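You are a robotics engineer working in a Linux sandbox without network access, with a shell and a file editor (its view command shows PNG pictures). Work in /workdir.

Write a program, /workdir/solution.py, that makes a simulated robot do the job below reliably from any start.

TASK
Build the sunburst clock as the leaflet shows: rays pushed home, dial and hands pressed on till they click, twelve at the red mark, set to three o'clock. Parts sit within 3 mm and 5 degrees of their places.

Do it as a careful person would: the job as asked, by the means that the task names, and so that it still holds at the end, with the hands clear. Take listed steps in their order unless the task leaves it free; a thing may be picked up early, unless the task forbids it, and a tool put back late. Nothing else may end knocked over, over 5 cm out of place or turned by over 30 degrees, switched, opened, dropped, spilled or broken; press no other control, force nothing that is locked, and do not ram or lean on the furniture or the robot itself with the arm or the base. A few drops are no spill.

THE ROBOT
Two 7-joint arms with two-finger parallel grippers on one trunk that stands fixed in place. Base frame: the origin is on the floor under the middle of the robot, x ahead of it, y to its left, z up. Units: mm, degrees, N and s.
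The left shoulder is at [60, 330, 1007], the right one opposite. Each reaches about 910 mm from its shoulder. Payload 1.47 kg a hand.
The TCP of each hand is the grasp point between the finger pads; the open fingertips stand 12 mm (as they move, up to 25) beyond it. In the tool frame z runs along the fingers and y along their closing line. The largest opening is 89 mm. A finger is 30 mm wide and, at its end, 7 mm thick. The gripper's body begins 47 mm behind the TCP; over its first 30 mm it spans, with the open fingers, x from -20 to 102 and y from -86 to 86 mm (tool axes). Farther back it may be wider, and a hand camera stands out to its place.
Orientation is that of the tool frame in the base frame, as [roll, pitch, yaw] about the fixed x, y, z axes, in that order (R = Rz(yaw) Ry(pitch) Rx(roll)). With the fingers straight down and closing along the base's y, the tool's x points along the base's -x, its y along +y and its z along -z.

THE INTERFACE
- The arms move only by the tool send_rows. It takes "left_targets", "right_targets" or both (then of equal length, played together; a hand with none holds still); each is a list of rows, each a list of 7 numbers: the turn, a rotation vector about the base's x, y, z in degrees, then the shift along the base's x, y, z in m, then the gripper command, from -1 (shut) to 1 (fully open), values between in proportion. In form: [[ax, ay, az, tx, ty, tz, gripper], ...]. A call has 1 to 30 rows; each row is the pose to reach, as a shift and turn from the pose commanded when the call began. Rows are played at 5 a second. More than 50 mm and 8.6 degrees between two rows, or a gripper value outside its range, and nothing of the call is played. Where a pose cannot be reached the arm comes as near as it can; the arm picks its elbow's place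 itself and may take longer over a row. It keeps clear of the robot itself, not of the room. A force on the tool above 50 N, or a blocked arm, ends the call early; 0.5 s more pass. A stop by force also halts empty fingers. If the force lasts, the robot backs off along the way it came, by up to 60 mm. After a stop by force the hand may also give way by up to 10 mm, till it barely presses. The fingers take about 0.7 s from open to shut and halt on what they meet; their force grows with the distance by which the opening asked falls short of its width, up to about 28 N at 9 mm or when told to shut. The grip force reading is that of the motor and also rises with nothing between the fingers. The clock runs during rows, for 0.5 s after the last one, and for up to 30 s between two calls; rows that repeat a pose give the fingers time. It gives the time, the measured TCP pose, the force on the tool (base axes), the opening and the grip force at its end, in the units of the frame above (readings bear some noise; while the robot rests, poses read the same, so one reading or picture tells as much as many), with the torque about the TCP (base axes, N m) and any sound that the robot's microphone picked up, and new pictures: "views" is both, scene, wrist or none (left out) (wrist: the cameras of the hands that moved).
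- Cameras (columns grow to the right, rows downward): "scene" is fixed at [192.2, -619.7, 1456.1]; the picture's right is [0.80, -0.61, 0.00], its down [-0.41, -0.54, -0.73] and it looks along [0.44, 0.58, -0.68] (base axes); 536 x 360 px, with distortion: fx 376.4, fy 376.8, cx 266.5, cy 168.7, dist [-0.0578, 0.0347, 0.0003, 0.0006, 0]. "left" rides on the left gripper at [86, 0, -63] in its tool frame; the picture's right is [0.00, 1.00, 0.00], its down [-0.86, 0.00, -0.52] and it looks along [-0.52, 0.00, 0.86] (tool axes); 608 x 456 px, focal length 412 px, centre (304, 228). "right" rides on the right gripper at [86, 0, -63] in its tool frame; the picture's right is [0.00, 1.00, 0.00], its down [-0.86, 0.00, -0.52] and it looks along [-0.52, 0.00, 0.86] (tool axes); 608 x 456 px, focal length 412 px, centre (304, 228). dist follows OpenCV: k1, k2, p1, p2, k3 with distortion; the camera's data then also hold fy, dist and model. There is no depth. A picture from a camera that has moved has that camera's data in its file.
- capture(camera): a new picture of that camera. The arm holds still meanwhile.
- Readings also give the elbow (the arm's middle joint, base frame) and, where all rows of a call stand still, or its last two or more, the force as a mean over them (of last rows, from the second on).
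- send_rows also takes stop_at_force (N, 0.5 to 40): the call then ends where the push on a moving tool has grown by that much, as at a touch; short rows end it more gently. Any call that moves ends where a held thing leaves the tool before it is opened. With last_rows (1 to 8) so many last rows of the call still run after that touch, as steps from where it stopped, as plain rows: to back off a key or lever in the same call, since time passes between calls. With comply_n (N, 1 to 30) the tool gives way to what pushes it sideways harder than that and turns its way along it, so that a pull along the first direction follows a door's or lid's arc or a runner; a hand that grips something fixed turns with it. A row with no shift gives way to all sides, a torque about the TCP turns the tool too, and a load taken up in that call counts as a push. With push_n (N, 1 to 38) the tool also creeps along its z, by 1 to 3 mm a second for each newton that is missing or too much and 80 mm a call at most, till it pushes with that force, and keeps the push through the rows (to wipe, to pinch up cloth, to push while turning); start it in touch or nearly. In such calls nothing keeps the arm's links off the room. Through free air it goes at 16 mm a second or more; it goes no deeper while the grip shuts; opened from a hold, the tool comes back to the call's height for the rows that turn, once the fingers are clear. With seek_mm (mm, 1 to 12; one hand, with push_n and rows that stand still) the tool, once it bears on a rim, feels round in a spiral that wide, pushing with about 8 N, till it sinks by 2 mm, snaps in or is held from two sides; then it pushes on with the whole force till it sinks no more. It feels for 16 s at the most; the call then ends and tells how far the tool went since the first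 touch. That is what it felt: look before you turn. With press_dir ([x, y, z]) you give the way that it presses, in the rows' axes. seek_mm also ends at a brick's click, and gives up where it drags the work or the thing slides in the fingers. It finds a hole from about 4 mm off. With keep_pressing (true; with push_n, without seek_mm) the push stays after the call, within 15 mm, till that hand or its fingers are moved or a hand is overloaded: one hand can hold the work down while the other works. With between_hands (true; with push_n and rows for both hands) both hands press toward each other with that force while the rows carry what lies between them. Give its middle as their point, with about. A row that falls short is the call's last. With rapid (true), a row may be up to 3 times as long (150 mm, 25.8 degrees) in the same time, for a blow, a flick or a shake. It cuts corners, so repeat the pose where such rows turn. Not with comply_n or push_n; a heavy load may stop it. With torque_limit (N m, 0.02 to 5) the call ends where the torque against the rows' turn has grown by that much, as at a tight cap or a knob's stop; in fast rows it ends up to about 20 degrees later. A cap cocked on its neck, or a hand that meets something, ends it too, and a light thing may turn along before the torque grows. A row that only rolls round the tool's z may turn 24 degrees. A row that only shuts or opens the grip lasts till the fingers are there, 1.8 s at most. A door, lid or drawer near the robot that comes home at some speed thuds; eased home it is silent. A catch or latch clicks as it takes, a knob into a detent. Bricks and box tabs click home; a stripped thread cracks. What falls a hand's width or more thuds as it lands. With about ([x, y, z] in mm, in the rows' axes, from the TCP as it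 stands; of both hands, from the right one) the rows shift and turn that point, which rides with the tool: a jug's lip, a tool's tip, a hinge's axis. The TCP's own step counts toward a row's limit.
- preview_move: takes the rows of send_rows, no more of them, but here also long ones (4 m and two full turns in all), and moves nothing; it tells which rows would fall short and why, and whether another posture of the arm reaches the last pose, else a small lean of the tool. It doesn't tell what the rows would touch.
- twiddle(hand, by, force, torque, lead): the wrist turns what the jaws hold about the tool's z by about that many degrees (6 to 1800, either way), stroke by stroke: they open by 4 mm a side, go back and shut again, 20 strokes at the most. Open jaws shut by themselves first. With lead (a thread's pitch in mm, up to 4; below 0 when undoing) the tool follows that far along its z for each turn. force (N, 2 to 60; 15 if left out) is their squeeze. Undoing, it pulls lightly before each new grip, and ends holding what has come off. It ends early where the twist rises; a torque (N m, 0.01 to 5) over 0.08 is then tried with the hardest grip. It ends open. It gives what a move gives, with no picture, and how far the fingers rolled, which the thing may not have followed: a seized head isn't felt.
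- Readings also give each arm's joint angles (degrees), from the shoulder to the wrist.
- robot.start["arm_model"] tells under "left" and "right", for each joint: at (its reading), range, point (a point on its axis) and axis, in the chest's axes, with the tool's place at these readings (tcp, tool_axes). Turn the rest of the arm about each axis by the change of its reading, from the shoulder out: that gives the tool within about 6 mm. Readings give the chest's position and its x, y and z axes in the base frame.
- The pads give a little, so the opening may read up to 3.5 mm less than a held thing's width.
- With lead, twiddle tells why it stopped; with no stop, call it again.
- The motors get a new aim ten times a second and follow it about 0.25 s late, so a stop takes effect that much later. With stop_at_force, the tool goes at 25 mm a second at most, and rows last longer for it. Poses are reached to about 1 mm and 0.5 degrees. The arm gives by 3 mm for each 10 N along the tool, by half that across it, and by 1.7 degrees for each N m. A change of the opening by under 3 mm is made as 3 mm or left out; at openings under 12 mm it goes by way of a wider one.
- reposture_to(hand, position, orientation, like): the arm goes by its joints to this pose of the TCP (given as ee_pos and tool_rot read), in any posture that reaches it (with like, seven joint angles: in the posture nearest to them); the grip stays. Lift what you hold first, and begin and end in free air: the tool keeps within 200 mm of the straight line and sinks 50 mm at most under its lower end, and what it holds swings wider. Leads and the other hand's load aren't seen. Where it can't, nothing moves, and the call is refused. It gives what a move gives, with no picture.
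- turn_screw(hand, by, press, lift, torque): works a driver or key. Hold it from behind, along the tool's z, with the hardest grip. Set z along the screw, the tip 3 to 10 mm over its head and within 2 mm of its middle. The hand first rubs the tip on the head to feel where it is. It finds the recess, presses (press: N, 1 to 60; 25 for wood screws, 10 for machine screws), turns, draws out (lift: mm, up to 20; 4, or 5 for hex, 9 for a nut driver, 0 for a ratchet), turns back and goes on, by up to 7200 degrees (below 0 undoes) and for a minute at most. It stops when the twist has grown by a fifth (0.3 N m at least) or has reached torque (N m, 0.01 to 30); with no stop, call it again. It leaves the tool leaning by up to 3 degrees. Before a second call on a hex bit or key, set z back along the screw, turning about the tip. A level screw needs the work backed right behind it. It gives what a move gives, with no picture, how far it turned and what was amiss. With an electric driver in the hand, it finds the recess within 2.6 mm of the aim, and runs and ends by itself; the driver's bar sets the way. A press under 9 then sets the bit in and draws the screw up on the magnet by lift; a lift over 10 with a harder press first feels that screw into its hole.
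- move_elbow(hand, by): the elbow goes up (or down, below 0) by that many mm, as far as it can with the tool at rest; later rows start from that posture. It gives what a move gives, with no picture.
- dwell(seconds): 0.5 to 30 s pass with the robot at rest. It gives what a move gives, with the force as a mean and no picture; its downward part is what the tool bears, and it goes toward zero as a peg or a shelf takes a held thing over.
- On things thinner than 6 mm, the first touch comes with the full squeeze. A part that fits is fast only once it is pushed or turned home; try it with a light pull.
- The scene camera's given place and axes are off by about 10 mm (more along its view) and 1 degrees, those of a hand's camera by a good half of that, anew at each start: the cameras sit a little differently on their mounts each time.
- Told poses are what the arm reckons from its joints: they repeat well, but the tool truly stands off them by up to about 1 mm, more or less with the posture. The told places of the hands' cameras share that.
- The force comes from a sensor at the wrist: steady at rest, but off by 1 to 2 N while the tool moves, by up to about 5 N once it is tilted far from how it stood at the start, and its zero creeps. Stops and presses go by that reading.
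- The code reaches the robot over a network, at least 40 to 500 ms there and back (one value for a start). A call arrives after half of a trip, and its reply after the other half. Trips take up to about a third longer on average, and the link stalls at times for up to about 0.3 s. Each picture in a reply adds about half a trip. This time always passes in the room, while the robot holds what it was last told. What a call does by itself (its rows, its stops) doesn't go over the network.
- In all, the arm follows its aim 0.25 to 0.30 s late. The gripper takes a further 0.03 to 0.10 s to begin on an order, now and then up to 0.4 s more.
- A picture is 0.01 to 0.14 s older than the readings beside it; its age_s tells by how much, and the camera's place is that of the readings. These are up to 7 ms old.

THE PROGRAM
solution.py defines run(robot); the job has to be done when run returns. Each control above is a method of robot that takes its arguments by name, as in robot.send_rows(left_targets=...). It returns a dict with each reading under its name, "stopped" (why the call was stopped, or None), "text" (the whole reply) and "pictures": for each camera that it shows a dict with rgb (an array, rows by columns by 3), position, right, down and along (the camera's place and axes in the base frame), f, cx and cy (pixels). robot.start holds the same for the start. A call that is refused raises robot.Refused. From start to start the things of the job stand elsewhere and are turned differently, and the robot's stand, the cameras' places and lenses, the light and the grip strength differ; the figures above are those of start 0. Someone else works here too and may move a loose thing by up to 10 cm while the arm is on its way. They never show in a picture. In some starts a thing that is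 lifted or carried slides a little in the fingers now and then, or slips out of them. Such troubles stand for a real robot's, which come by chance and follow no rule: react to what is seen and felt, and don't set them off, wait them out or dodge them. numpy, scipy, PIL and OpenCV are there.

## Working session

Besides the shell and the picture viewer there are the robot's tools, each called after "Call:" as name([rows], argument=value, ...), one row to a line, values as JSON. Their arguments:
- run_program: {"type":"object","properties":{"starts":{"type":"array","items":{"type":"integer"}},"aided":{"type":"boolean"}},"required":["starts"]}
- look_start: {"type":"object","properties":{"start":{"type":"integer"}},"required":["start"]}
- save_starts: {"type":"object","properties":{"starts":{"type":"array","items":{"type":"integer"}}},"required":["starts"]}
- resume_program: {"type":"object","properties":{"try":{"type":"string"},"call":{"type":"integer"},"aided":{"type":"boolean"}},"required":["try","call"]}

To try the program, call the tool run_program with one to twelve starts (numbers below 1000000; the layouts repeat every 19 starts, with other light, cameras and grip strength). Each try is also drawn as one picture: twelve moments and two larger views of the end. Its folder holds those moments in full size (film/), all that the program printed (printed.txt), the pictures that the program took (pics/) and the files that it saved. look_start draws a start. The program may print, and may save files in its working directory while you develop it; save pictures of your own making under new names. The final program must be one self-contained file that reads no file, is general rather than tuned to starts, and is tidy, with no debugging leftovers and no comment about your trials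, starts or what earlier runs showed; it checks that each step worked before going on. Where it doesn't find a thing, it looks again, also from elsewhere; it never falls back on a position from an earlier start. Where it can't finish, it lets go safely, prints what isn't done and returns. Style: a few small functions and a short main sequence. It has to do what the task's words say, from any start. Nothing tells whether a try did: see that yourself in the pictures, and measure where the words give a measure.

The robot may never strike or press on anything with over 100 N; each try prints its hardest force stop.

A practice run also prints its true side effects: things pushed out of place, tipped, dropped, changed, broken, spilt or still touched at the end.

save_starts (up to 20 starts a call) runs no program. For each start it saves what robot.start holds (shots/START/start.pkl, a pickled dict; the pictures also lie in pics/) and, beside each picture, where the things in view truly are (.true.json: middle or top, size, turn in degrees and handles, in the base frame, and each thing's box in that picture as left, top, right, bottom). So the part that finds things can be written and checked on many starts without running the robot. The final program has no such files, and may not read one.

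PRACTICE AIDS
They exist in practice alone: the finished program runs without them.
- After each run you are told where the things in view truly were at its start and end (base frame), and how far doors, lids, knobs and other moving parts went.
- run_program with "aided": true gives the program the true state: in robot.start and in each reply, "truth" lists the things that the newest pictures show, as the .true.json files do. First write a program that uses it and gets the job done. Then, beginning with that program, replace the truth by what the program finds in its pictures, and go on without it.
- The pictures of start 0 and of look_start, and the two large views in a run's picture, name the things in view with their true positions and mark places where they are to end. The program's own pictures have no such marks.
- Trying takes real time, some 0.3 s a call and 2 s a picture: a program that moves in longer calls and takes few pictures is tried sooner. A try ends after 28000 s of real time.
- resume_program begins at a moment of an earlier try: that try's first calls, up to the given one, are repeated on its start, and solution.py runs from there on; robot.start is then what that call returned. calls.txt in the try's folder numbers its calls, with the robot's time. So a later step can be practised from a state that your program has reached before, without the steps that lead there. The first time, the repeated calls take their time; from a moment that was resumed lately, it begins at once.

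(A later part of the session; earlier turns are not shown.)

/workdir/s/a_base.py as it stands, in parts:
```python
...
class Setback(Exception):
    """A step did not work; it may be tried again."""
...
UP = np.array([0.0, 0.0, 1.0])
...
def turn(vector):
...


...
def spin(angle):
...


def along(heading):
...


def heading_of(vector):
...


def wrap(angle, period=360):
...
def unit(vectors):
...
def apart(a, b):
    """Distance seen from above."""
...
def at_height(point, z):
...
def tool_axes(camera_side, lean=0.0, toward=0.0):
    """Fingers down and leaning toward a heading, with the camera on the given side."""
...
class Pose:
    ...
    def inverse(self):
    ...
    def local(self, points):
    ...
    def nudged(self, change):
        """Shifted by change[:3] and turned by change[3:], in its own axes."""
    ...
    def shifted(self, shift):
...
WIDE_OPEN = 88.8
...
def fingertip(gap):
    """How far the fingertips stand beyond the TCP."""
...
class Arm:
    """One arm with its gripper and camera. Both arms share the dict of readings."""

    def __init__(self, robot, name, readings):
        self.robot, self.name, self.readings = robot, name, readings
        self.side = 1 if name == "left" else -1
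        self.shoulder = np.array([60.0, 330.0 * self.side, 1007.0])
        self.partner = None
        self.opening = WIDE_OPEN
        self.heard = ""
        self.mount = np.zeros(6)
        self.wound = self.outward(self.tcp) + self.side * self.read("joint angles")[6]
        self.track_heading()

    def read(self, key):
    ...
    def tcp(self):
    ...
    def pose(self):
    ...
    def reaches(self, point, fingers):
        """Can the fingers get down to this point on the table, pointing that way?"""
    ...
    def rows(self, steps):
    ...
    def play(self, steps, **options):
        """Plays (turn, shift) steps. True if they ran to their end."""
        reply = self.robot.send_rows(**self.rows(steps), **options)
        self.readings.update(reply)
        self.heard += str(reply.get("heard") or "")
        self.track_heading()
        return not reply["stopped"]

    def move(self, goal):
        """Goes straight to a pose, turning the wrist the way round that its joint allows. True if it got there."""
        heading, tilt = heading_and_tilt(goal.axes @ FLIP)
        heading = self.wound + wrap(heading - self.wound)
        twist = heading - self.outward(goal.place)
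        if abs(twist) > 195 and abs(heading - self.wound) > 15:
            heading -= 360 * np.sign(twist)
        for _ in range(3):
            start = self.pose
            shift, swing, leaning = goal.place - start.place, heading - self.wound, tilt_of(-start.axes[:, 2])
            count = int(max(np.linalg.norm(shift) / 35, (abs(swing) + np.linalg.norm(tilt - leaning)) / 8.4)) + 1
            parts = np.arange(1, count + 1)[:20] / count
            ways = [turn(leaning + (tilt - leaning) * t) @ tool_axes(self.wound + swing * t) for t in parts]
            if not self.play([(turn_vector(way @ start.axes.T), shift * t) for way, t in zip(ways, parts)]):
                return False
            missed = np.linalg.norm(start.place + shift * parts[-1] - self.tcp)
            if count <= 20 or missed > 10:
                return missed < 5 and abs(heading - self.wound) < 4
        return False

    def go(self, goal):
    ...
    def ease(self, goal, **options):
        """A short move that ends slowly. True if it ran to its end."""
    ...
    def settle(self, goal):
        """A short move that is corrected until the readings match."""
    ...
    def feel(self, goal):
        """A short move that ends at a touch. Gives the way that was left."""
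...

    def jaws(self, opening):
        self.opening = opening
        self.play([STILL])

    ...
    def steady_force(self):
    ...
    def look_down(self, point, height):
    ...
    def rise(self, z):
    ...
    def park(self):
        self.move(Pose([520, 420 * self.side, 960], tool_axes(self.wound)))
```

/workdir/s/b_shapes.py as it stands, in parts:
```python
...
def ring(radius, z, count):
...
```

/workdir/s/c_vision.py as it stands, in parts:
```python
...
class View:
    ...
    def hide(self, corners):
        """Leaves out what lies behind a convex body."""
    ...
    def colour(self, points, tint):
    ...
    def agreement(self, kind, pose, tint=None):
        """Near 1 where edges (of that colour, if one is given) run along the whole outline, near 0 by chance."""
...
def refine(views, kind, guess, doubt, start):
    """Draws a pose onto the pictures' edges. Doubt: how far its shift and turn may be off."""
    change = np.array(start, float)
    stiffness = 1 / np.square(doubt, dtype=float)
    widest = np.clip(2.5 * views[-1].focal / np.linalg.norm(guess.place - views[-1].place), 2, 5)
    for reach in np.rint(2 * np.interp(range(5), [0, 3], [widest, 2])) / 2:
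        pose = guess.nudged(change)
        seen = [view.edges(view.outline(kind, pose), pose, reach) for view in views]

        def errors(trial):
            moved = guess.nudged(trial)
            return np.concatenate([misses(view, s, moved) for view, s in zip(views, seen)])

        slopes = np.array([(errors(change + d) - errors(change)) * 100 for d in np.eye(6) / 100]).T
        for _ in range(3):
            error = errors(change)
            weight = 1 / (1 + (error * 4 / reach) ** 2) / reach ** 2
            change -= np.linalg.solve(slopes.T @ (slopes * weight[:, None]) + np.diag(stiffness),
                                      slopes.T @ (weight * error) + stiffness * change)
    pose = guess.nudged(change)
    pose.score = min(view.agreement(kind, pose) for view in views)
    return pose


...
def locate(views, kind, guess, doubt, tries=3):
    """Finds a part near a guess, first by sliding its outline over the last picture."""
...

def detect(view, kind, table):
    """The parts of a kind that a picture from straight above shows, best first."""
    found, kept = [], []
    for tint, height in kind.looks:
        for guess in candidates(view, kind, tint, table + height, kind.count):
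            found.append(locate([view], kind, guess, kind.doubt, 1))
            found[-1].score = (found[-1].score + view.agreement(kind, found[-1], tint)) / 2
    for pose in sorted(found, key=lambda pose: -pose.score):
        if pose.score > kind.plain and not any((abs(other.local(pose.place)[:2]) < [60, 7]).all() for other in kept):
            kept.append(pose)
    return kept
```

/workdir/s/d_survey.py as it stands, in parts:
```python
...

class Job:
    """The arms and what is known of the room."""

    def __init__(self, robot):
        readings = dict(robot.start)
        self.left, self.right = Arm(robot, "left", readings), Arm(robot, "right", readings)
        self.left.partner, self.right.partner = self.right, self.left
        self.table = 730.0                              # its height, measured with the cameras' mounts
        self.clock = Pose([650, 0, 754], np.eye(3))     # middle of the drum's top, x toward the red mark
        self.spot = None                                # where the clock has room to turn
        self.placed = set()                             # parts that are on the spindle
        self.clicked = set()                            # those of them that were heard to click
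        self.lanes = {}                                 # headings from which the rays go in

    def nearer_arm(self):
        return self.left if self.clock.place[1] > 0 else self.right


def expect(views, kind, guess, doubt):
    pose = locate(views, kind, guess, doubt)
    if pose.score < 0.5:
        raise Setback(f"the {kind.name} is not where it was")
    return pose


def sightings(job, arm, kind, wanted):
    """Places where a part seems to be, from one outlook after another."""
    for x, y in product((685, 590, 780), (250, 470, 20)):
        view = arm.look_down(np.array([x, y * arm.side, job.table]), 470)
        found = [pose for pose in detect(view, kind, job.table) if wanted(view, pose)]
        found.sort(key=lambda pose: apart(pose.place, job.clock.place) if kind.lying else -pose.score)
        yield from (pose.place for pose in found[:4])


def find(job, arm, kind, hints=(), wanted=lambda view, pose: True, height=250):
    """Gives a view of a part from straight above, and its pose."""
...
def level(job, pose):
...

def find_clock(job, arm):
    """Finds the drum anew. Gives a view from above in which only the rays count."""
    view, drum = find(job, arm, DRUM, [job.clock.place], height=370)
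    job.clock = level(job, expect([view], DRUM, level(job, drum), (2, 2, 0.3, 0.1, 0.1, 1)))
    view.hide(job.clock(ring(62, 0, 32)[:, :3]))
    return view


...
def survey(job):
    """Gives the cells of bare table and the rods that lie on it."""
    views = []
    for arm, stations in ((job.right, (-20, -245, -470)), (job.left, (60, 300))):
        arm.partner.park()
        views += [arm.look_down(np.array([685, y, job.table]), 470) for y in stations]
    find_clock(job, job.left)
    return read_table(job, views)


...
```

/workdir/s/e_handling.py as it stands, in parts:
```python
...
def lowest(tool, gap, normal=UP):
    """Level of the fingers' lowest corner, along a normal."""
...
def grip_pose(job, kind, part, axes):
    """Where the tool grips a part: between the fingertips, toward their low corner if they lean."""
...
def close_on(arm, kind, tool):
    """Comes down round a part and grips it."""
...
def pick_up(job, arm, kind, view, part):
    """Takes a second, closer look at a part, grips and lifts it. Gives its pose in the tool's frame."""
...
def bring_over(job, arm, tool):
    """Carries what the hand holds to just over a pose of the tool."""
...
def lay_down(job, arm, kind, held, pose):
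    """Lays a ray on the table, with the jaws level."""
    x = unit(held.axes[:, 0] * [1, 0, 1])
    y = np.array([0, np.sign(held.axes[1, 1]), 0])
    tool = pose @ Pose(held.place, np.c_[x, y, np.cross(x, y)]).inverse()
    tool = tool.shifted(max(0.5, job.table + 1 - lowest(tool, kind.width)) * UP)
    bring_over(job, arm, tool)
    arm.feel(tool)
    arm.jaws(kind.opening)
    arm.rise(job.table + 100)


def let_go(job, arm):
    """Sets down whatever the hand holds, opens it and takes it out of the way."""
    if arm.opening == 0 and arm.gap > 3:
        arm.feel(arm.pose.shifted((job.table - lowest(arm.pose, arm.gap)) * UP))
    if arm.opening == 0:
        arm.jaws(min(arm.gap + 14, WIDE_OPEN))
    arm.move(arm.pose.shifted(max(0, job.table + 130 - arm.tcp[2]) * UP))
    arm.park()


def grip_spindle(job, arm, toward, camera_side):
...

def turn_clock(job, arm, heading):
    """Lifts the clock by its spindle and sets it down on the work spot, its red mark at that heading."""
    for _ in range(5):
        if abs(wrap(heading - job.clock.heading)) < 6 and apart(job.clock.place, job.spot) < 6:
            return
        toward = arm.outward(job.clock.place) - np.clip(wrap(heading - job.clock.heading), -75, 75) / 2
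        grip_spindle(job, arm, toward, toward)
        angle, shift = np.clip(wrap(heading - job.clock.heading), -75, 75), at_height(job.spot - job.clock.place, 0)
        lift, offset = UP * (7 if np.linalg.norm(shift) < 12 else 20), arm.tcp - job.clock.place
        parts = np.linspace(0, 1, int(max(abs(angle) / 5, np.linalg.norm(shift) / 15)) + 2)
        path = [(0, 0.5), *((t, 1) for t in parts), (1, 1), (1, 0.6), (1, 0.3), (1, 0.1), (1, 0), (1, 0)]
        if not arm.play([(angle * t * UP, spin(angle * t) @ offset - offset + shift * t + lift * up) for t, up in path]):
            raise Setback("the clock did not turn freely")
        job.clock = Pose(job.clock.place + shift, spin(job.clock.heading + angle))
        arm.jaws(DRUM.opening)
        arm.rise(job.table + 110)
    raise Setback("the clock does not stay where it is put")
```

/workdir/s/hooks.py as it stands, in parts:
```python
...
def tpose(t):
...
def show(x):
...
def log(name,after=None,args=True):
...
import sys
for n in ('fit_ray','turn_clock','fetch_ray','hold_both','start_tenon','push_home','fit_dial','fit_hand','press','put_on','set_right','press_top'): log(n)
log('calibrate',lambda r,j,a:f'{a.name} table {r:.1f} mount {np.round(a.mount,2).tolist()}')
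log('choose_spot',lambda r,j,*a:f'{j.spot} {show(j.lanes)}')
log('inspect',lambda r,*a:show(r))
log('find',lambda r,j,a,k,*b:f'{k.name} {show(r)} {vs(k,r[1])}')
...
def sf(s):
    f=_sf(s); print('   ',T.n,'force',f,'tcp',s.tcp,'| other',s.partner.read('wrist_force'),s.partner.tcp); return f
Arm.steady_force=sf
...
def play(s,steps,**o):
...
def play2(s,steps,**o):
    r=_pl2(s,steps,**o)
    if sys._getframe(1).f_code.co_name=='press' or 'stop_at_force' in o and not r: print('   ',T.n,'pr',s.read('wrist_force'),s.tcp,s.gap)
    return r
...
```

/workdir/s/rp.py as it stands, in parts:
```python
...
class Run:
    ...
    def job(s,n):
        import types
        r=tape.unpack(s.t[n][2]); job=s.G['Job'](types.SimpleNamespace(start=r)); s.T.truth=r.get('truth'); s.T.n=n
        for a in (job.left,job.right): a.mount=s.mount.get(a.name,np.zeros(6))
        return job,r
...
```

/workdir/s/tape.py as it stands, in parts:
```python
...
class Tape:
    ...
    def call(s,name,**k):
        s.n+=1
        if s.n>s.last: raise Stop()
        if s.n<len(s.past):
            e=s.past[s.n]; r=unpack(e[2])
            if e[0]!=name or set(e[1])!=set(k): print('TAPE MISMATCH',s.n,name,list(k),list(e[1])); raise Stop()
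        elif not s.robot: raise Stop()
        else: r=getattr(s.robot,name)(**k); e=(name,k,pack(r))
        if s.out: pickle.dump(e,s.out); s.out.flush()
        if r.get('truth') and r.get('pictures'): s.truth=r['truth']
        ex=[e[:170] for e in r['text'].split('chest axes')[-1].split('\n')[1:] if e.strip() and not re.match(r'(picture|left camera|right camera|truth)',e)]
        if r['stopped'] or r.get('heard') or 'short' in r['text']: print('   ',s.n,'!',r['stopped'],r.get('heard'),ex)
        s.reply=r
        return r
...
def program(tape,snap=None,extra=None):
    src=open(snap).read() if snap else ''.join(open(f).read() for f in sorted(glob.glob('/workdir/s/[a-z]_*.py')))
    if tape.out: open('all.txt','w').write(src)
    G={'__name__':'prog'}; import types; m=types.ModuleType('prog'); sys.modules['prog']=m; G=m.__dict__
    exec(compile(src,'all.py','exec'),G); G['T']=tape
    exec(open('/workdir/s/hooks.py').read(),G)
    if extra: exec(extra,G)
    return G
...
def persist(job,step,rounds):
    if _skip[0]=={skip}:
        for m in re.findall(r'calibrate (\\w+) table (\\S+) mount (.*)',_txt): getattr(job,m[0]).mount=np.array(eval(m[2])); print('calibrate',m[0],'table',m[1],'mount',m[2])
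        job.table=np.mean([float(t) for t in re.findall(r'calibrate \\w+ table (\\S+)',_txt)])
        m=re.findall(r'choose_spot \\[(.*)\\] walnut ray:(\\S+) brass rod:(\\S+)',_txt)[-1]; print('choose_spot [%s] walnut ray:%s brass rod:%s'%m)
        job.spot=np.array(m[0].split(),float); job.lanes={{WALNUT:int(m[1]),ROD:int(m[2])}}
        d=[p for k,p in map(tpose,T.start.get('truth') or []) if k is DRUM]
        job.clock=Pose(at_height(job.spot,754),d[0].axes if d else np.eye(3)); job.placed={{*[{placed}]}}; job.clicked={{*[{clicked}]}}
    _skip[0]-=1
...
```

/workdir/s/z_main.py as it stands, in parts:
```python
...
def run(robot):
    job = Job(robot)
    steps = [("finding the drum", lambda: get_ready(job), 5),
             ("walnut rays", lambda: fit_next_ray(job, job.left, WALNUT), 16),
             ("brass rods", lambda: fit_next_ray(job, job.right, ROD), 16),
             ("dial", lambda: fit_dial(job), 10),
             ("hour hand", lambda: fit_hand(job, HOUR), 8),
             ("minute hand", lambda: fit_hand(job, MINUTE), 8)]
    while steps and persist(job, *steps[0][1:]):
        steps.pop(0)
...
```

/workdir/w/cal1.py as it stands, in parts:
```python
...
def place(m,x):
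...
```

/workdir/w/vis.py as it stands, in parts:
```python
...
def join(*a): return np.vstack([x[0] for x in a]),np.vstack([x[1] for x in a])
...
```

```bash
cd /workdir/s; cp -r /workdir/s /workdir/w/s_v1; python - <<'E'
def sub(f,a,b):
    s=open(f).read(); assert s.count(a)==1,(f,a,s.count(a)); open(f,'w').write(s.replace(a,b))
# base
sub('a_base.py','''    """One arm with its gripper and camera. Both arms share the dict of readings."""

    def __init__(self, robot, name, readings):
        self.robot, self.name, self.readings = robot, name, readings
''','''    """One arm with its gripper and camera. Both arms share the dict of readings and the list of sounds."""

    def __init__(self, robot, name, readings, sounds):
        self.robot, self.name, self.readings, self.sounds = robot, name, readings, sounds
''')
sub('a_base.py','''        self.heard = ""
''','')
sub('a_base.py','''        self.heard += str(reply.get("heard") or "")
''','''        self.sounds.append(str(reply.get("heard")))
''')
sub('a_base.py','''            if count <= 20 or missed > 10:
                return missed < 5 and abs(heading - self.wound) < 4
''','''            if count <= 20 and missed < 4 or missed > 12:
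                return missed < 4 and abs(heading - self.wound) < 4
''')
sub('a_base.py','''        for _ in range(3):
            if not self.ease(goal):
                raise Setback(f"the {self.name} hand was stopped")
            if np.linalg.norm(goal.place - self.tcp) < 0.45:
                return
''','''        for _ in range(3):
            if not self.ease(goal):
                raise Setback(f"the {self.name} hand was stopped")
            if np.linalg.norm(goal.place - self.tcp) < 0.7:
                return
''')
sub('a_base.py','''    def jaws(self, opening):''','''    def probe(self, tool, way, offsets):
        """Tries to advance from a pose, shifted by one offset after another. True once nothing is in the way."""
        for offset in offsets:
            self.settle(tool.shifted(offset))
            idle = self.steady_force()
            self.ease(tool.shifted(offset + way))
            if (idle - self.steady_force()) @ unit(way) < 1.5:
                return True
            self.ease(tool.shifted(offset))
        return False

    def jaws(self, opening):''')
sub('c_vision.py','def detect(view, kind, table):','def detect(view, kind, table, slack=0.0):')
sub('c_vision.py','''        if pose.score > kind.plain and not any((abs(other.local(pose.place)[:2]) < [60, 7]).all() for other in kept):
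''','''        if pose.score > kind.plain - slack and not any(overlaps(other, pose) for other in kept):
''')
sub('c_vision.py','''def detect(view''','''def overlaps(part, other):
    return (abs(part.local(other.place)[:2]) < [50, 7]).all()


def detect(view''')
sub('d_survey.py','''        readings = dict(robot.start)
        self.left, self.right = Arm(robot, "left", readings), Arm(robot, "right", readings)
''','''        readings, self.sounds = dict(robot.start), []   # what was heard since a part last went on the spindle
        self.left, self.right = (Arm(robot, name, readings, self.sounds) for name in ("left", "right"))
''')
sub('d_survey.py','''        self.placed = set()                             # parts that are on the spindle
        self.clicked = set()                            # those of them that were heard to click
        self.lanes = {}                                 # headings from which the rays go in

    def nearer_arm(self):
        return self.left if self.clock.place[1] > 0 else self.right
''','''        self.lanes = {}                                 # headings from which the rays go in
        self.filled = set()                             # sockets that a ray has gone into
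        self.nudged = set()                             # those of them whose ray has just been pushed again
        self.placed = []                                # parts on the spindle, from the bottom up

    def nearer_arm(self, point):
        """The arm on that side; the other makes room."""
        arm = self.left if point[1] > 0 else self.right
        arm.partner.park()
        return arm

    def clicked(self, kind):
        return kind in self.placed[:-1] or any("snap" in sound or "click" in sound for sound in self.sounds)
''')
sub('d_survey.py','''        found = [pose for pose in detect(view, kind, job.table) if wanted(view, pose)]
        found.sort(key=lambda pose: apart(pose.place, job.clock.place) if kind.lying else -pose.score)
        yield from (pose.place for pose in found[:4])
''','''        found = [pose for pose in detect(view, kind, job.table, 0.08) if wanted(view, pose)]
        if kind.lying:
            found.sort(key=lambda pose: (pose.score < kind.plain, apart(pose.place, job.clock.place)))
        yield from (pose.place for pose in found[:4])
''')
sub('d_survey.py','''def find_clock(job, arm):
    """Finds the drum anew. Gives a view from above in which only the rays count."""
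    view, drum = find(job, arm, DRUM, [job.clock.place], height=370)
    job.clock = level(job, expect([view], DRUM, level(job, drum), (2, 2, 0.3, 0.1, 0.1, 1)))
    view.hide(job.clock(ring(62, 0, 32)[:, :3]))
    return view
''','''def see_drum(job, arm):
    """Finds the drum anew. Gives a view from above."""
    view, drum = find(job, arm, DRUM, [job.clock.place], height=370)
    job.clock = level(job, expect([view], DRUM, level(job, drum), (2, 2, 0.3, 0.1, 0.1, 1)))
    return view
''')
sub('d_survey.py','    find_clock(job, job.left)\n','    see_drum(job, job.left)\n')
sub('a_base.py','''        self.move(Pose([520, 420 * self.side, 960], tool_axes(self.wound)))
''','''        place = np.array([520, 420 * self.side, 960])
        if np.linalg.norm(place - self.tcp) > 10:
            self.move(Pose(place, tool_axes(self.wound)))
''')
s=open('e_handling.py').read(); i=s.index('def turn_clock')
s=s[:i]+'''def turn_clock(job, arm, angle):
    """Lifts the clock by its spindle and sets it down on the work spot, turned by that angle or a part of it."""
    angle /= np.ceil(abs(angle) / 75 + 1e-6)
    toward = arm.outward(job.clock.place) - angle / 2
    grip_spindle(job, arm, toward, toward)
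    shift, offset = at_height(job.spot - job.clock.place, 0), arm.tcp - job.clock.place
    lift = UP * (7 if np.linalg.norm(shift) < 12 else 20)
    parts = np.linspace(0, 1, int(max(abs(angle) / 5, np.linalg.norm(shift) / 15)) + 2)
    path = [(0, 0.5), *((t, 1) for t in parts), (1, 1), (1, 0.6), (1, 0.3), (1, 0.1), (1, 0), (1, 0)]
    if not arm.play([(angle * t * UP, spin(angle * t) @ offset - offset + shift * t + lift * up) for t, up in path]):
        raise Setback("the clock did not turn freely")
    job.clock = Pose(job.clock.place + shift, spin(job.clock.heading + angle))
    job.nudged.clear()
    withdraw(job, arm, DRUM)
'''
s=s.replace('''def let_go(job, arm):''','''def withdraw(job, arm, kind):
    arm.jaws(kind.opening)
    arm.rise(job.table + 130)


def let_go(job, arm):''').replace('''    arm.jaws(kind.opening)
    arm.rise(job.table + 100)
''','''    withdraw(job, arm, kind)
''').replace('''    if arm.opening == 0 and arm.gap > 3:
        arm.feel(arm.pose.shifted((job.table - lowest(arm.pose, arm.gap)) * UP))
    if arm.opening == 0:
        arm.jaws(min(arm.gap + 14, WIDE_OPEN))
''','''    if arm.opening == 0:
        arm.steady_force()
        if arm.gap > 3:
            arm.feel(arm.pose.shifted((job.table - lowest(arm.pose, arm.gap)) * UP))
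        arm.jaws(min(arm.gap + 14, WIDE_OPEN))
''')
open('e_handling.py','w').write(s)
E
cat > f_rays.py <<'E'

# ---------------------------------------------------------------- the rays

SOCKET_HEIGHT = 11
DRUM_WALL = 60
TENON = 24
DROOP = np.array([0, 0, -1.3, 0, 2.0, 0])       # of a ray in its socket
SOCKETS = {WALNUT: range(0, 360, 60), ROD: range(30, 360, 60)}     # counted from the red mark


def in_socket(job, kind, socket, out=0.0):
    """Pose of a ray in line with a socket, so far short of home."""
    heading = job.clock.heading + socket
    return Pose(at_height(job.clock.place + (kind.home + out) * along(heading), job.table + SOCKET_HEIGHT), spin(heading))


def inspect(job, view, kind):
    """Tells for each socket that holds a ray how far that is short of home."""
    view.hide(job.clock(ring(62, 4, 32)[:, :3]))
    state = {}
    for socket in SOCKETS[kind]:
        fits = [locate([view], kind, in_socket(job, kind, socket, out).nudged(DROOP), (4, 1.5, 0.3, 0.3, 0.3, 1), 1)
                for out in (0, 13)]
        ray, home = max(fits, key=lambda pose: pose.score), in_socket(job, kind, socket)
        out, aside, _ = home.local(ray.place)
        in_line = abs(aside) < 4 and abs(wrap(ray.heading - home.heading)) < 6
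        if ray.score > (0.35 if socket in job.filled else 0.55) and in_line and -5 < out < TENON - 3:
            state[socket] = out
    return state


def fetch_ray(job, arm, kind, socket):
    """Brings the nearest loose ray and lays it on the table before a socket."""
    def loose(_, ray):
        tenon_end = ray([DRUM_WALL - TENON - kind.home, 0, 0])
        seated = any(overlaps(in_socket(job, kind, other), ray) for other in job.filled)
        return apart(tenon_end, job.clock.place) > DRUM_WALL - 3 and not seated

    held = pick_up(job, arm, kind, *find(job, arm, kind, wanted=loose))
    before = in_socket(job, kind, socket, TENON + 11)
    ray = Pose(at_height(before.place, job.table + kind.lying), before.axes @ turn([0, -kind.sag, 0]))
    lay_down(job, arm, kind, held, ray)
    return ray


def hold_both(job, arm, kind, ray):
    """The other hand takes the spindle, this one the ray, upright. Gives the ray's pose in the tool's frame."""
    arm.opening = WIDE_OPEN
    arm.go(Pose(ray.place + 150 * UP, tool_axes(ray.heading)))
    grip_spindle(job, arm.partner, ray.heading, ray.heading + 180)
    view = arm.view()
    job.clock = level(job, expect([view], DRUM, job.clock, (3, 3, 0.3, 0.1, 0.1, 2)))
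    ray = expect([view], kind, ray, (9, 9, 0.3, 0.3, 0.3, 8))
    tool = grip_pose(job, kind, ray, tool_axes(ray.heading))
    arm.opening = kind.opening
    arm.go(tool.shifted(25 * UP))
    close_on(arm, kind, tool)
    held = arm.pose.inverse() @ ray
    held.place[1] = 0
    return held


def start_tenon(job, arm, kind, socket, held):
    """Lines the ray up with the socket and feels its tenon in. Gives the ray's pose in the tool's frame."""
    mouth, before = (in_socket(job, kind, socket, TENON + gap) for gap in (3, 9))
    arm.ease(arm.pose.shifted((SOCKET_HEIGHT - kind.lying) * UP))
    arm.ease(before @ held.inverse())
    view = arm.view()
    held = view.tool.inverse() @ expect([view], kind, view.tool @ held, (1, 1.5, 0.1, 0.1, 0.1, 4))
    offsets = 1.3 * np.array([(0, 0, 0), (0, 0, 1), (0, 0, -1), (0, 1, 0), (0, -1, 0), (0, 0, 2), (0, 0, -2)])
    if not arm.probe(mouth @ held.inverse(), -9 * mouth.axes[:, 0], offsets @ mouth.axes.T):
        arm.ease(before @ held.inverse())
        raise Setback(f"the {kind.name} does not enter its socket")
    job.filled.add(socket)
    return held


def push_home(job, arm, kind, socket, held):
    """Slides the ray in, then both hands press toward each other and relax."""
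    home = in_socket(job, kind, socket)
    inward = -home.axes[:, 0]
    arm.ease(arm.pose.shifted((home.local(arm.pose(held.place))[0] - 1) * inward))
    for stroke in ((2, 4, 6, 6, 6), (-2, -4, -5, -5)):
        against = arm.partner.rows([(np.zeros(3), -inward * way) for way in stroke])
        if not arm.play([(np.zeros(3), inward * way) for way in stroke], **against):
            raise Setback("the push was stopped")


def fit_ray(job, arm, kind, socket):
    held = hold_both(job, arm, kind, fetch_ray(job, arm, kind, socket))
    push_home(job, arm, kind, socket, start_tenon(job, arm, kind, socket, held))
    job.nudged.clear()
    withdraw(job, arm, kind)
    withdraw(job, arm.partner, DRUM)


def nudge_ray(job, kind, socket, out):
    """Pushes a ray that has worked its way out home again. The clock's weight holds against it."""
    ray = in_socket(job, kind, socket, out).nudged(DROOP)
    arm = job.nearer_arm(ray.place)
    outward = arm.outward(ray.place)
    heading = outward + wrap(ray.heading - outward, 180)
    ways = [tool_axes(heading, lean, heading) for lean in range(0, 40, 5)]
    tool = grip_pose(job, kind, ray, next((way for way in ways if arm.reaches(ray.place, way[:, 2])), ways[-1]))
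    arm.opening = kind.opening
    arm.go(tool.shifted(80 * UP))
    arm.go(tool.shifted(25 * UP))
    close_on(arm, kind, tool)
    arm.ease(arm.pose.shifted(-(out + 1.5) * along(ray.heading)))
    job.nudged.add(socket)
    withdraw(job, arm, kind)


def all_home(job, states, limit):
    """True if no ray sticks out by more than the limit; else these rays are pushed again."""
    proud = [(kind, socket, out) for kind, state in states.items() for socket, out in state.items()
             if out > (2.5 if socket in job.nudged else limit)]
    for ray in proud:
        nudge_ray(job, *ray)
    return not proud


def next_socket(job, kind, empty):
    """The empty socket that takes the least turning. The heavy rods must keep the clock in balance."""
    def cost(socket):
        pull = sum(along(other) for other in SOCKETS[kind] if other == socket or other not in empty)
        lopsided = kind is ROD and np.linalg.norm(pull) > 1.5
        return abs(wrap(job.lanes[kind] - socket - job.clock.heading - 2)) + 180 * lopsided

    return min(empty, key=cost)


def fit_rays(job, arm, kind):
    """One step toward six rays of a kind that are home. True once they are."""
    arm.partner.park()
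    view = see_drum(job, arm)
    states = {other: inspect(job, view, other) for other in (WALNUT, ROD)}
    job.filled = {*states[WALNUT], *states[ROD]}
    if kind is ROD and len(states[WALNUT]) < 6:
        return fit_rays(job, arm.partner, WALNUT) and False
    empty = [socket for socket in SOCKETS[kind] if socket not in job.filled]
    if not all_home(job, states, 2.4 if empty else 1.7):
        return False
    if empty:
        socket = next_socket(job, kind, empty)
        angle = wrap(job.lanes[kind] - socket - job.clock.heading)
        if abs(angle) > 6 or apart(job.clock.place, job.spot) > 6:
            turn_clock(job, arm, angle)
        else:
            fit_ray(job, arm, kind, socket)
    return not empty
E
cat > g_face.py <<'E'

# ---------------------------------------------------------------- dial and hands

STEPS = {DIAL: 14.5, HOUR: 22.5, MINUTE: 28.5}      # over the drum: where each one's stage of the spindle ends
POINTING = {DIAL: 0, HOUR: -90, MINUTE: 0}          # from the red mark, at three o'clock


def on_spindle(job, kind, heading):
    return Pose(job.clock.place + kind.home * UP, spin(heading))


def see_face(job, arm):
    """Finds the clock with its dial on; the rays tell where the hidden mark is. Gives a view and the dial."""
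    view, dial = find(job, arm, DIAL, [job.clock.place], height=370)
    job.clock = level(job, Pose(dial.place, job.clock.axes))
    dial = expect([view], DIAL, on_spindle(job, DIAL, dial.heading), (2, 2, 0.5, 0.2, 0.2, 1))
    rays = [ray for ray in detect(view, WALNUT, job.table) if abs(apart(ray.place, dial.place) - WALNUT.home) < 8]
    if len(rays) < 3:
        raise Setback("the rays do not show round the dial")
    turned_by = np.mean([wrap(heading_of(ray.place - dial.place) - job.clock.heading, 60) for ray in rays])
    job.clock = level(job, Pose(dial.place, spin(job.clock.heading + turned_by)))
    return view, dial


def put_on(job, arm, kind, held, dial=None):
    """Lowers the part in the hand over the spindle, nearly to its seat."""
    heading = job.clock.heading + POINTING[kind]
    if kind is DIAL:
        heading = arm.outward(job.clock.place) - heading_of(held.inverse().axes[:, 0])

    def tool(height):
        return Pose(job.clock.place + height * UP, spin(heading)) @ held.inverse()

    above = STEPS[MINUTE] + (8 if kind is DIAL else 4)
    bring_over(job, arm, tool(above))
    for _ in range(2):
        view = arm.view()
        held = view.tool.inverse() @ expect([view], kind, view.tool @ held, (3, 3, 1, 2, 3, 8))
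        if dial:
            dial = expect([view], DIAL, dial, (3, 3, 0.3, 0.1, 0.1, 2))
            job.clock.place[:2] = dial.place[:2]
        arm.settle(tool(above))
    offsets = [radius * along(a) for radius, count in ((0, 1), (1, 6), (2, 12)) for a in np.arange(count) * 360 / count]
    job.sounds.clear()
    if not arm.probe(tool(STEPS[kind] + 2), -4.7 * UP, offsets):
        arm.rise(job.table + 130)
        raise Setback(f"the {kind.name} does not slide onto the spindle")
    job.placed.append(kind)
    job.nudged.clear()
    arm.ease(arm.pose.shifted((kind.home + (1.5 if kind is DIAL else 2.5) - STEPS[kind] + 2.7) * UP))


def press(job, arm, limit, twist=0.0):
    """Presses straight down until it clicks or the force is reached, twists if asked, and eases off."""
    start, idle, heard = arm.tcp, arm.steady_force(), len(job.sounds)
    force, sent = np.zeros(3), np.zeros(3)
    slant = UP + 0.27 * along(arm.outward(start))       # the arm gives way in this direction
    while force[2] < limit and start[2] - arm.tcp[2] < 6 and sent[2] > -45 and not has_click(job.sounds[heard:]):
        step = at_height(0.3 * force, 0) - min(3.5, 1 + (limit - force[2]) / 3) * slant
        if not arm.play([(np.zeros(3), step * t) for t in (0.5, 1, 1, 1)]):
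            raise Setback("the press was stopped")
        sent, force = sent + step, arm.read("wrist_force") - idle
    if twist:
        arm.play([(twist * t * UP, np.zeros(3)) for t in np.linspace(0, 1, int(abs(twist) / 4) + 3)])
    arm.play([(np.zeros(3), (arm.tcp - start - sent) * t) for t in (0.3, 0.6, 1, 1)])


def grip_hub(job, arm, kind, part, camera_side):
    """Takes a part that sits on the spindle, from straight above."""
    tool = grip_pose(job, kind, part, tool_axes(camera_side))
    arm.opening = kind.opening
    arm.go(tool.shifted(35 * UP))
    close_on(arm, kind, tool)


def press_top(job, arm, kind, part):
    """Presses on a hand's hub with the fingertips."""
    arm.jaws(7 if kind is HOUR else 2)
    tool = Pose(part.place + (fingertip(arm.opening) + 9) * UP, tool_axes(part.heading))
    arm.go(tool.shifted(15 * UP))
    arm.feel(tool)
    press(job, arm, 38)


def set_right(job, arm, kind, part):
    """Turns a part on the spindle to where it must point and presses it on. True if nothing was left to do."""
    error, clicked = wrap(job.clock.heading + POINTING[kind] - part.heading), job.clicked(kind)
    if clicked and abs(error) < 3:
        return True
    if kind is not DIAL and abs(error) < 3:
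        press_top(job, arm, kind, part)
    else:
        grip_hub(job, arm, kind, part, arm.outward(part.place) - error / 2 if kind is DIAL else part.heading)
        if clicked:
            press(job, arm, 18, twist=error)
        else:
            arm.play([(error * t * UP, np.zeros(3)) for t in np.linspace(0, 1, int(abs(error) / 8) + 3)])
            if abs(error) < 10:
                press(job, arm, 38 if kind is DIAL else 18)
    withdraw(job, arm, kind)
    return False


def fit_dial(job):
    """One step toward a dial that is pressed on with its twelve at the red mark. True once it is."""
    if DIAL in job.placed:
        arm = job.nearer_arm(job.clock.place)
        return set_right(job, arm, DIAL, see_face(job, arm)[1])
    arm = job.right
    with suppress(Setback):
        see_drum(job, arm)
    put_on(job, arm, DIAL, pick_up(job, arm, DIAL, *find(job, arm, DIAL)))
    withdraw(job, arm, DIAL)
    return False


def see_hand(job, arm, kind):
    """Finds a hand that sits on the spindle."""
    view = arm.look_down(job.clock.place, 220)
    tried = [on_spindle(job, kind, job.clock.heading + POINTING[kind] + angle) for angle in range(-60, 61, 3)]
    guess = max(tried, key=lambda pose: view.agreement(kind, pose, DARK))
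    return expect([view], kind, guess, (1, 1, 0.3, 0.2, 0.2, 3))


def fit_hand(job, kind):
    """One step toward a hand that is pressed on and shows three o'clock. True once it is."""
    def fits(view, pose):
        brass = view.colour(pose(ring(5.3, 8, 12)[:, :3]), YELLOW) > 0.2
        return brass == (kind is MINUTE) and apart(pose.place, job.clock.place) > 5

    arm = job.left
    dial = see_face(job, arm)[1]
    if kind in job.placed:
        return set_right(job, arm, kind, see_hand(job, arm, kind))
    put_on(job, arm, kind, pick_up(job, arm, kind, *find(job, arm, kind, wanted=fits, height=220)), dial)
    press(job, arm, 18)
    withdraw(job, arm, kind)
    return False


def check_over(job):
    """A last look at the rays and both hands. True if nothing had to be put right."""
    arm = job.nearer_arm(job.clock.place)
    view = see_face(job, arm)[0]
    states = {kind: inspect(job, view, kind) for kind in SOCKETS}
    if sum(map(len, states.values())) < 12:
        raise Setback("a ray is missing")
    return all_home(job, states, 1.9) and all(set_right(job, arm, kind, see_hand(job, arm, kind)) for kind in (HOUR, MINUTE))
E
python - <<'E'
def sub(f,a,b):
    s=open(f).read(); assert s.count(a)==1,(f,a,s.count(a)); open(f,'w').write(s.replace(a,b))
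sub('d_survey.py','''any("snap" in sound or "click" in sound for sound in self.sounds)
''','''has_click(self.sounds)
''')
sub('d_survey.py','''class Job:''','''def has_click(sounds):
    return any("snap" in sound or "click" in sound for sound in sounds)


class Job:''')
sub('z_main.py','''fit_next_ray(job, job.left, WALNUT), 16''','fit_rays(job, job.left, WALNUT), 36')
sub('z_main.py','''fit_next_ray(job, job.right, ROD), 16''','fit_rays(job, job.right, ROD), 40')
sub('z_main.py','''MINUTE), 8)]''','''MINUTE), 8),
             ("last check", lambda: check_over(job), 6)]''')
sub('hooks.py',"'fit_ray','turn_clock',","'fit_ray','nudge_ray','turn_clock',")
sub('hooks.py',"log('inspect',lambda r,*a:show(r))","""def tout(kind):
    tp=[tpose(t) for t in T.truth or []]; D=[p for k,p in tp if k is DRUM]
    return '' if not D else ' | true '+' '.join(f'{s}:{o:.1f}' for s,o in sorted((int(round((heading_of(p.place-D[0].place)-D[0].heading)/30)*30%360),apart(p.place,D[0].place)-kind.home) for k,p in tp if k is kind and apart(p.place,D[0].place)<122))
log('inspect',lambda r,j,v,k:show(r)+tout(k))""")
sub('tape.py',"job.placed={{*[{placed}]}}; job.clicked={{*[{clicked}]}}","job.placed=[{placed}]")
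sub('rp.py',"types.SimpleNamespace(start=r)","types.SimpleNamespace(start=r)")
sub('hooks.py',"if sys._getframe(1).f_code.co_name=='press' or 'stop_at_force' in o and not r:","if sys._getframe(1).f_code.co_name=='press':")
sub('tape.py',"print('   ',s.n,'!',r['stopped'],r.get('heard'),ex)","print('   ',s.n,'!',(r['stopped'] or '')[:75],r.get('heard') or '',[e for e in ex if not e.startswith(('stopped','heard'))] or '')")
E
cd /workdir; cat > solution.py <<'E'
import sys
sys.path.insert(0,'/workdir/s')
import tape
def run(robot):
    tape.go(robot)
E
cat s/[a-z]_*.py > w/all.py; python -m pyflakes w/all.py 2>&1 | head; python -c "import ast;ast.parse(open('w/all.py').read())"; df -h /workdir | tail -1; du -sh runs; free -g | head -2
```

```text
python3.13: No module named pyflakes
/dev/vda        252G  2.5G   79G   3% /
992M	runs
               total        used        free      shared  buff/cache   available
Mem:               3           0           3           0           0           3
```

```bash
cd /workdir/s; python - <<'E'
def sub(f,a,b):
    s=open(f).read(); assert s.count(a)==1,(f,a,s.count(a)); open(f,'w').write(s.replace(a,b))
sub('a_base.py','''            self.ease(tool.shifted(offset + way))
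            if (idle - self.steady_force()) @ unit(way) < 1.5:
                return True
            self.ease(tool.shifted(offset))
''','''            if self.ease(self.pose.shifted(way), stop_at_force=6) and (idle - self.steady_force()) @ unit(way) < 1.5:
                return True
            self.ease(self.pose.shifted(-way))
''')
sub('g_face.py','''    if not arm.probe(tool(STEPS[kind] + 2), -4.7 * UP, offsets):''','''    if not arm.probe(tool(above), (entered - above) * UP, offsets):''')
sub('g_face.py','''    above = STEPS[MINUTE] + (8 if kind is DIAL else 4)
''','''    above, entered = STEPS[MINUTE] + (6 if kind is DIAL else 4), STEPS[kind] - 2.7
''')
sub('g_face.py','''(kind.home + (1.5 if kind is DIAL else 2.5) - STEPS[kind] + 2.7) * UP''','''(kind.home + (1.5 if kind is DIAL else 2.5) - entered) * UP''')
sub('g_face.py','''        arm.settle(tool(above))
    offsets''','''        arm.ease(tool(above))
    offsets''')
sub('f_rays.py','''        return fit_rays(job, arm.partner, WALNUT) and False
''','''        arm.park()
        arm, kind = arm.partner, WALNUT
''')
E
cat > lg.sh <<'E'
#!/bin/bash
# summary of runs: lg.sh 025
for d in /workdir/runs/$1*; do echo "== $d"; grep -nE "Trying|Not done|clock is|Trace|Error|calls|nudge_ray|press_top|thud|choose_spot" $d/log.txt | cut -c1-${2:-130} | head -${3:-25}; done
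E
chmod +x lg.sh
```

```text
(no output)
```

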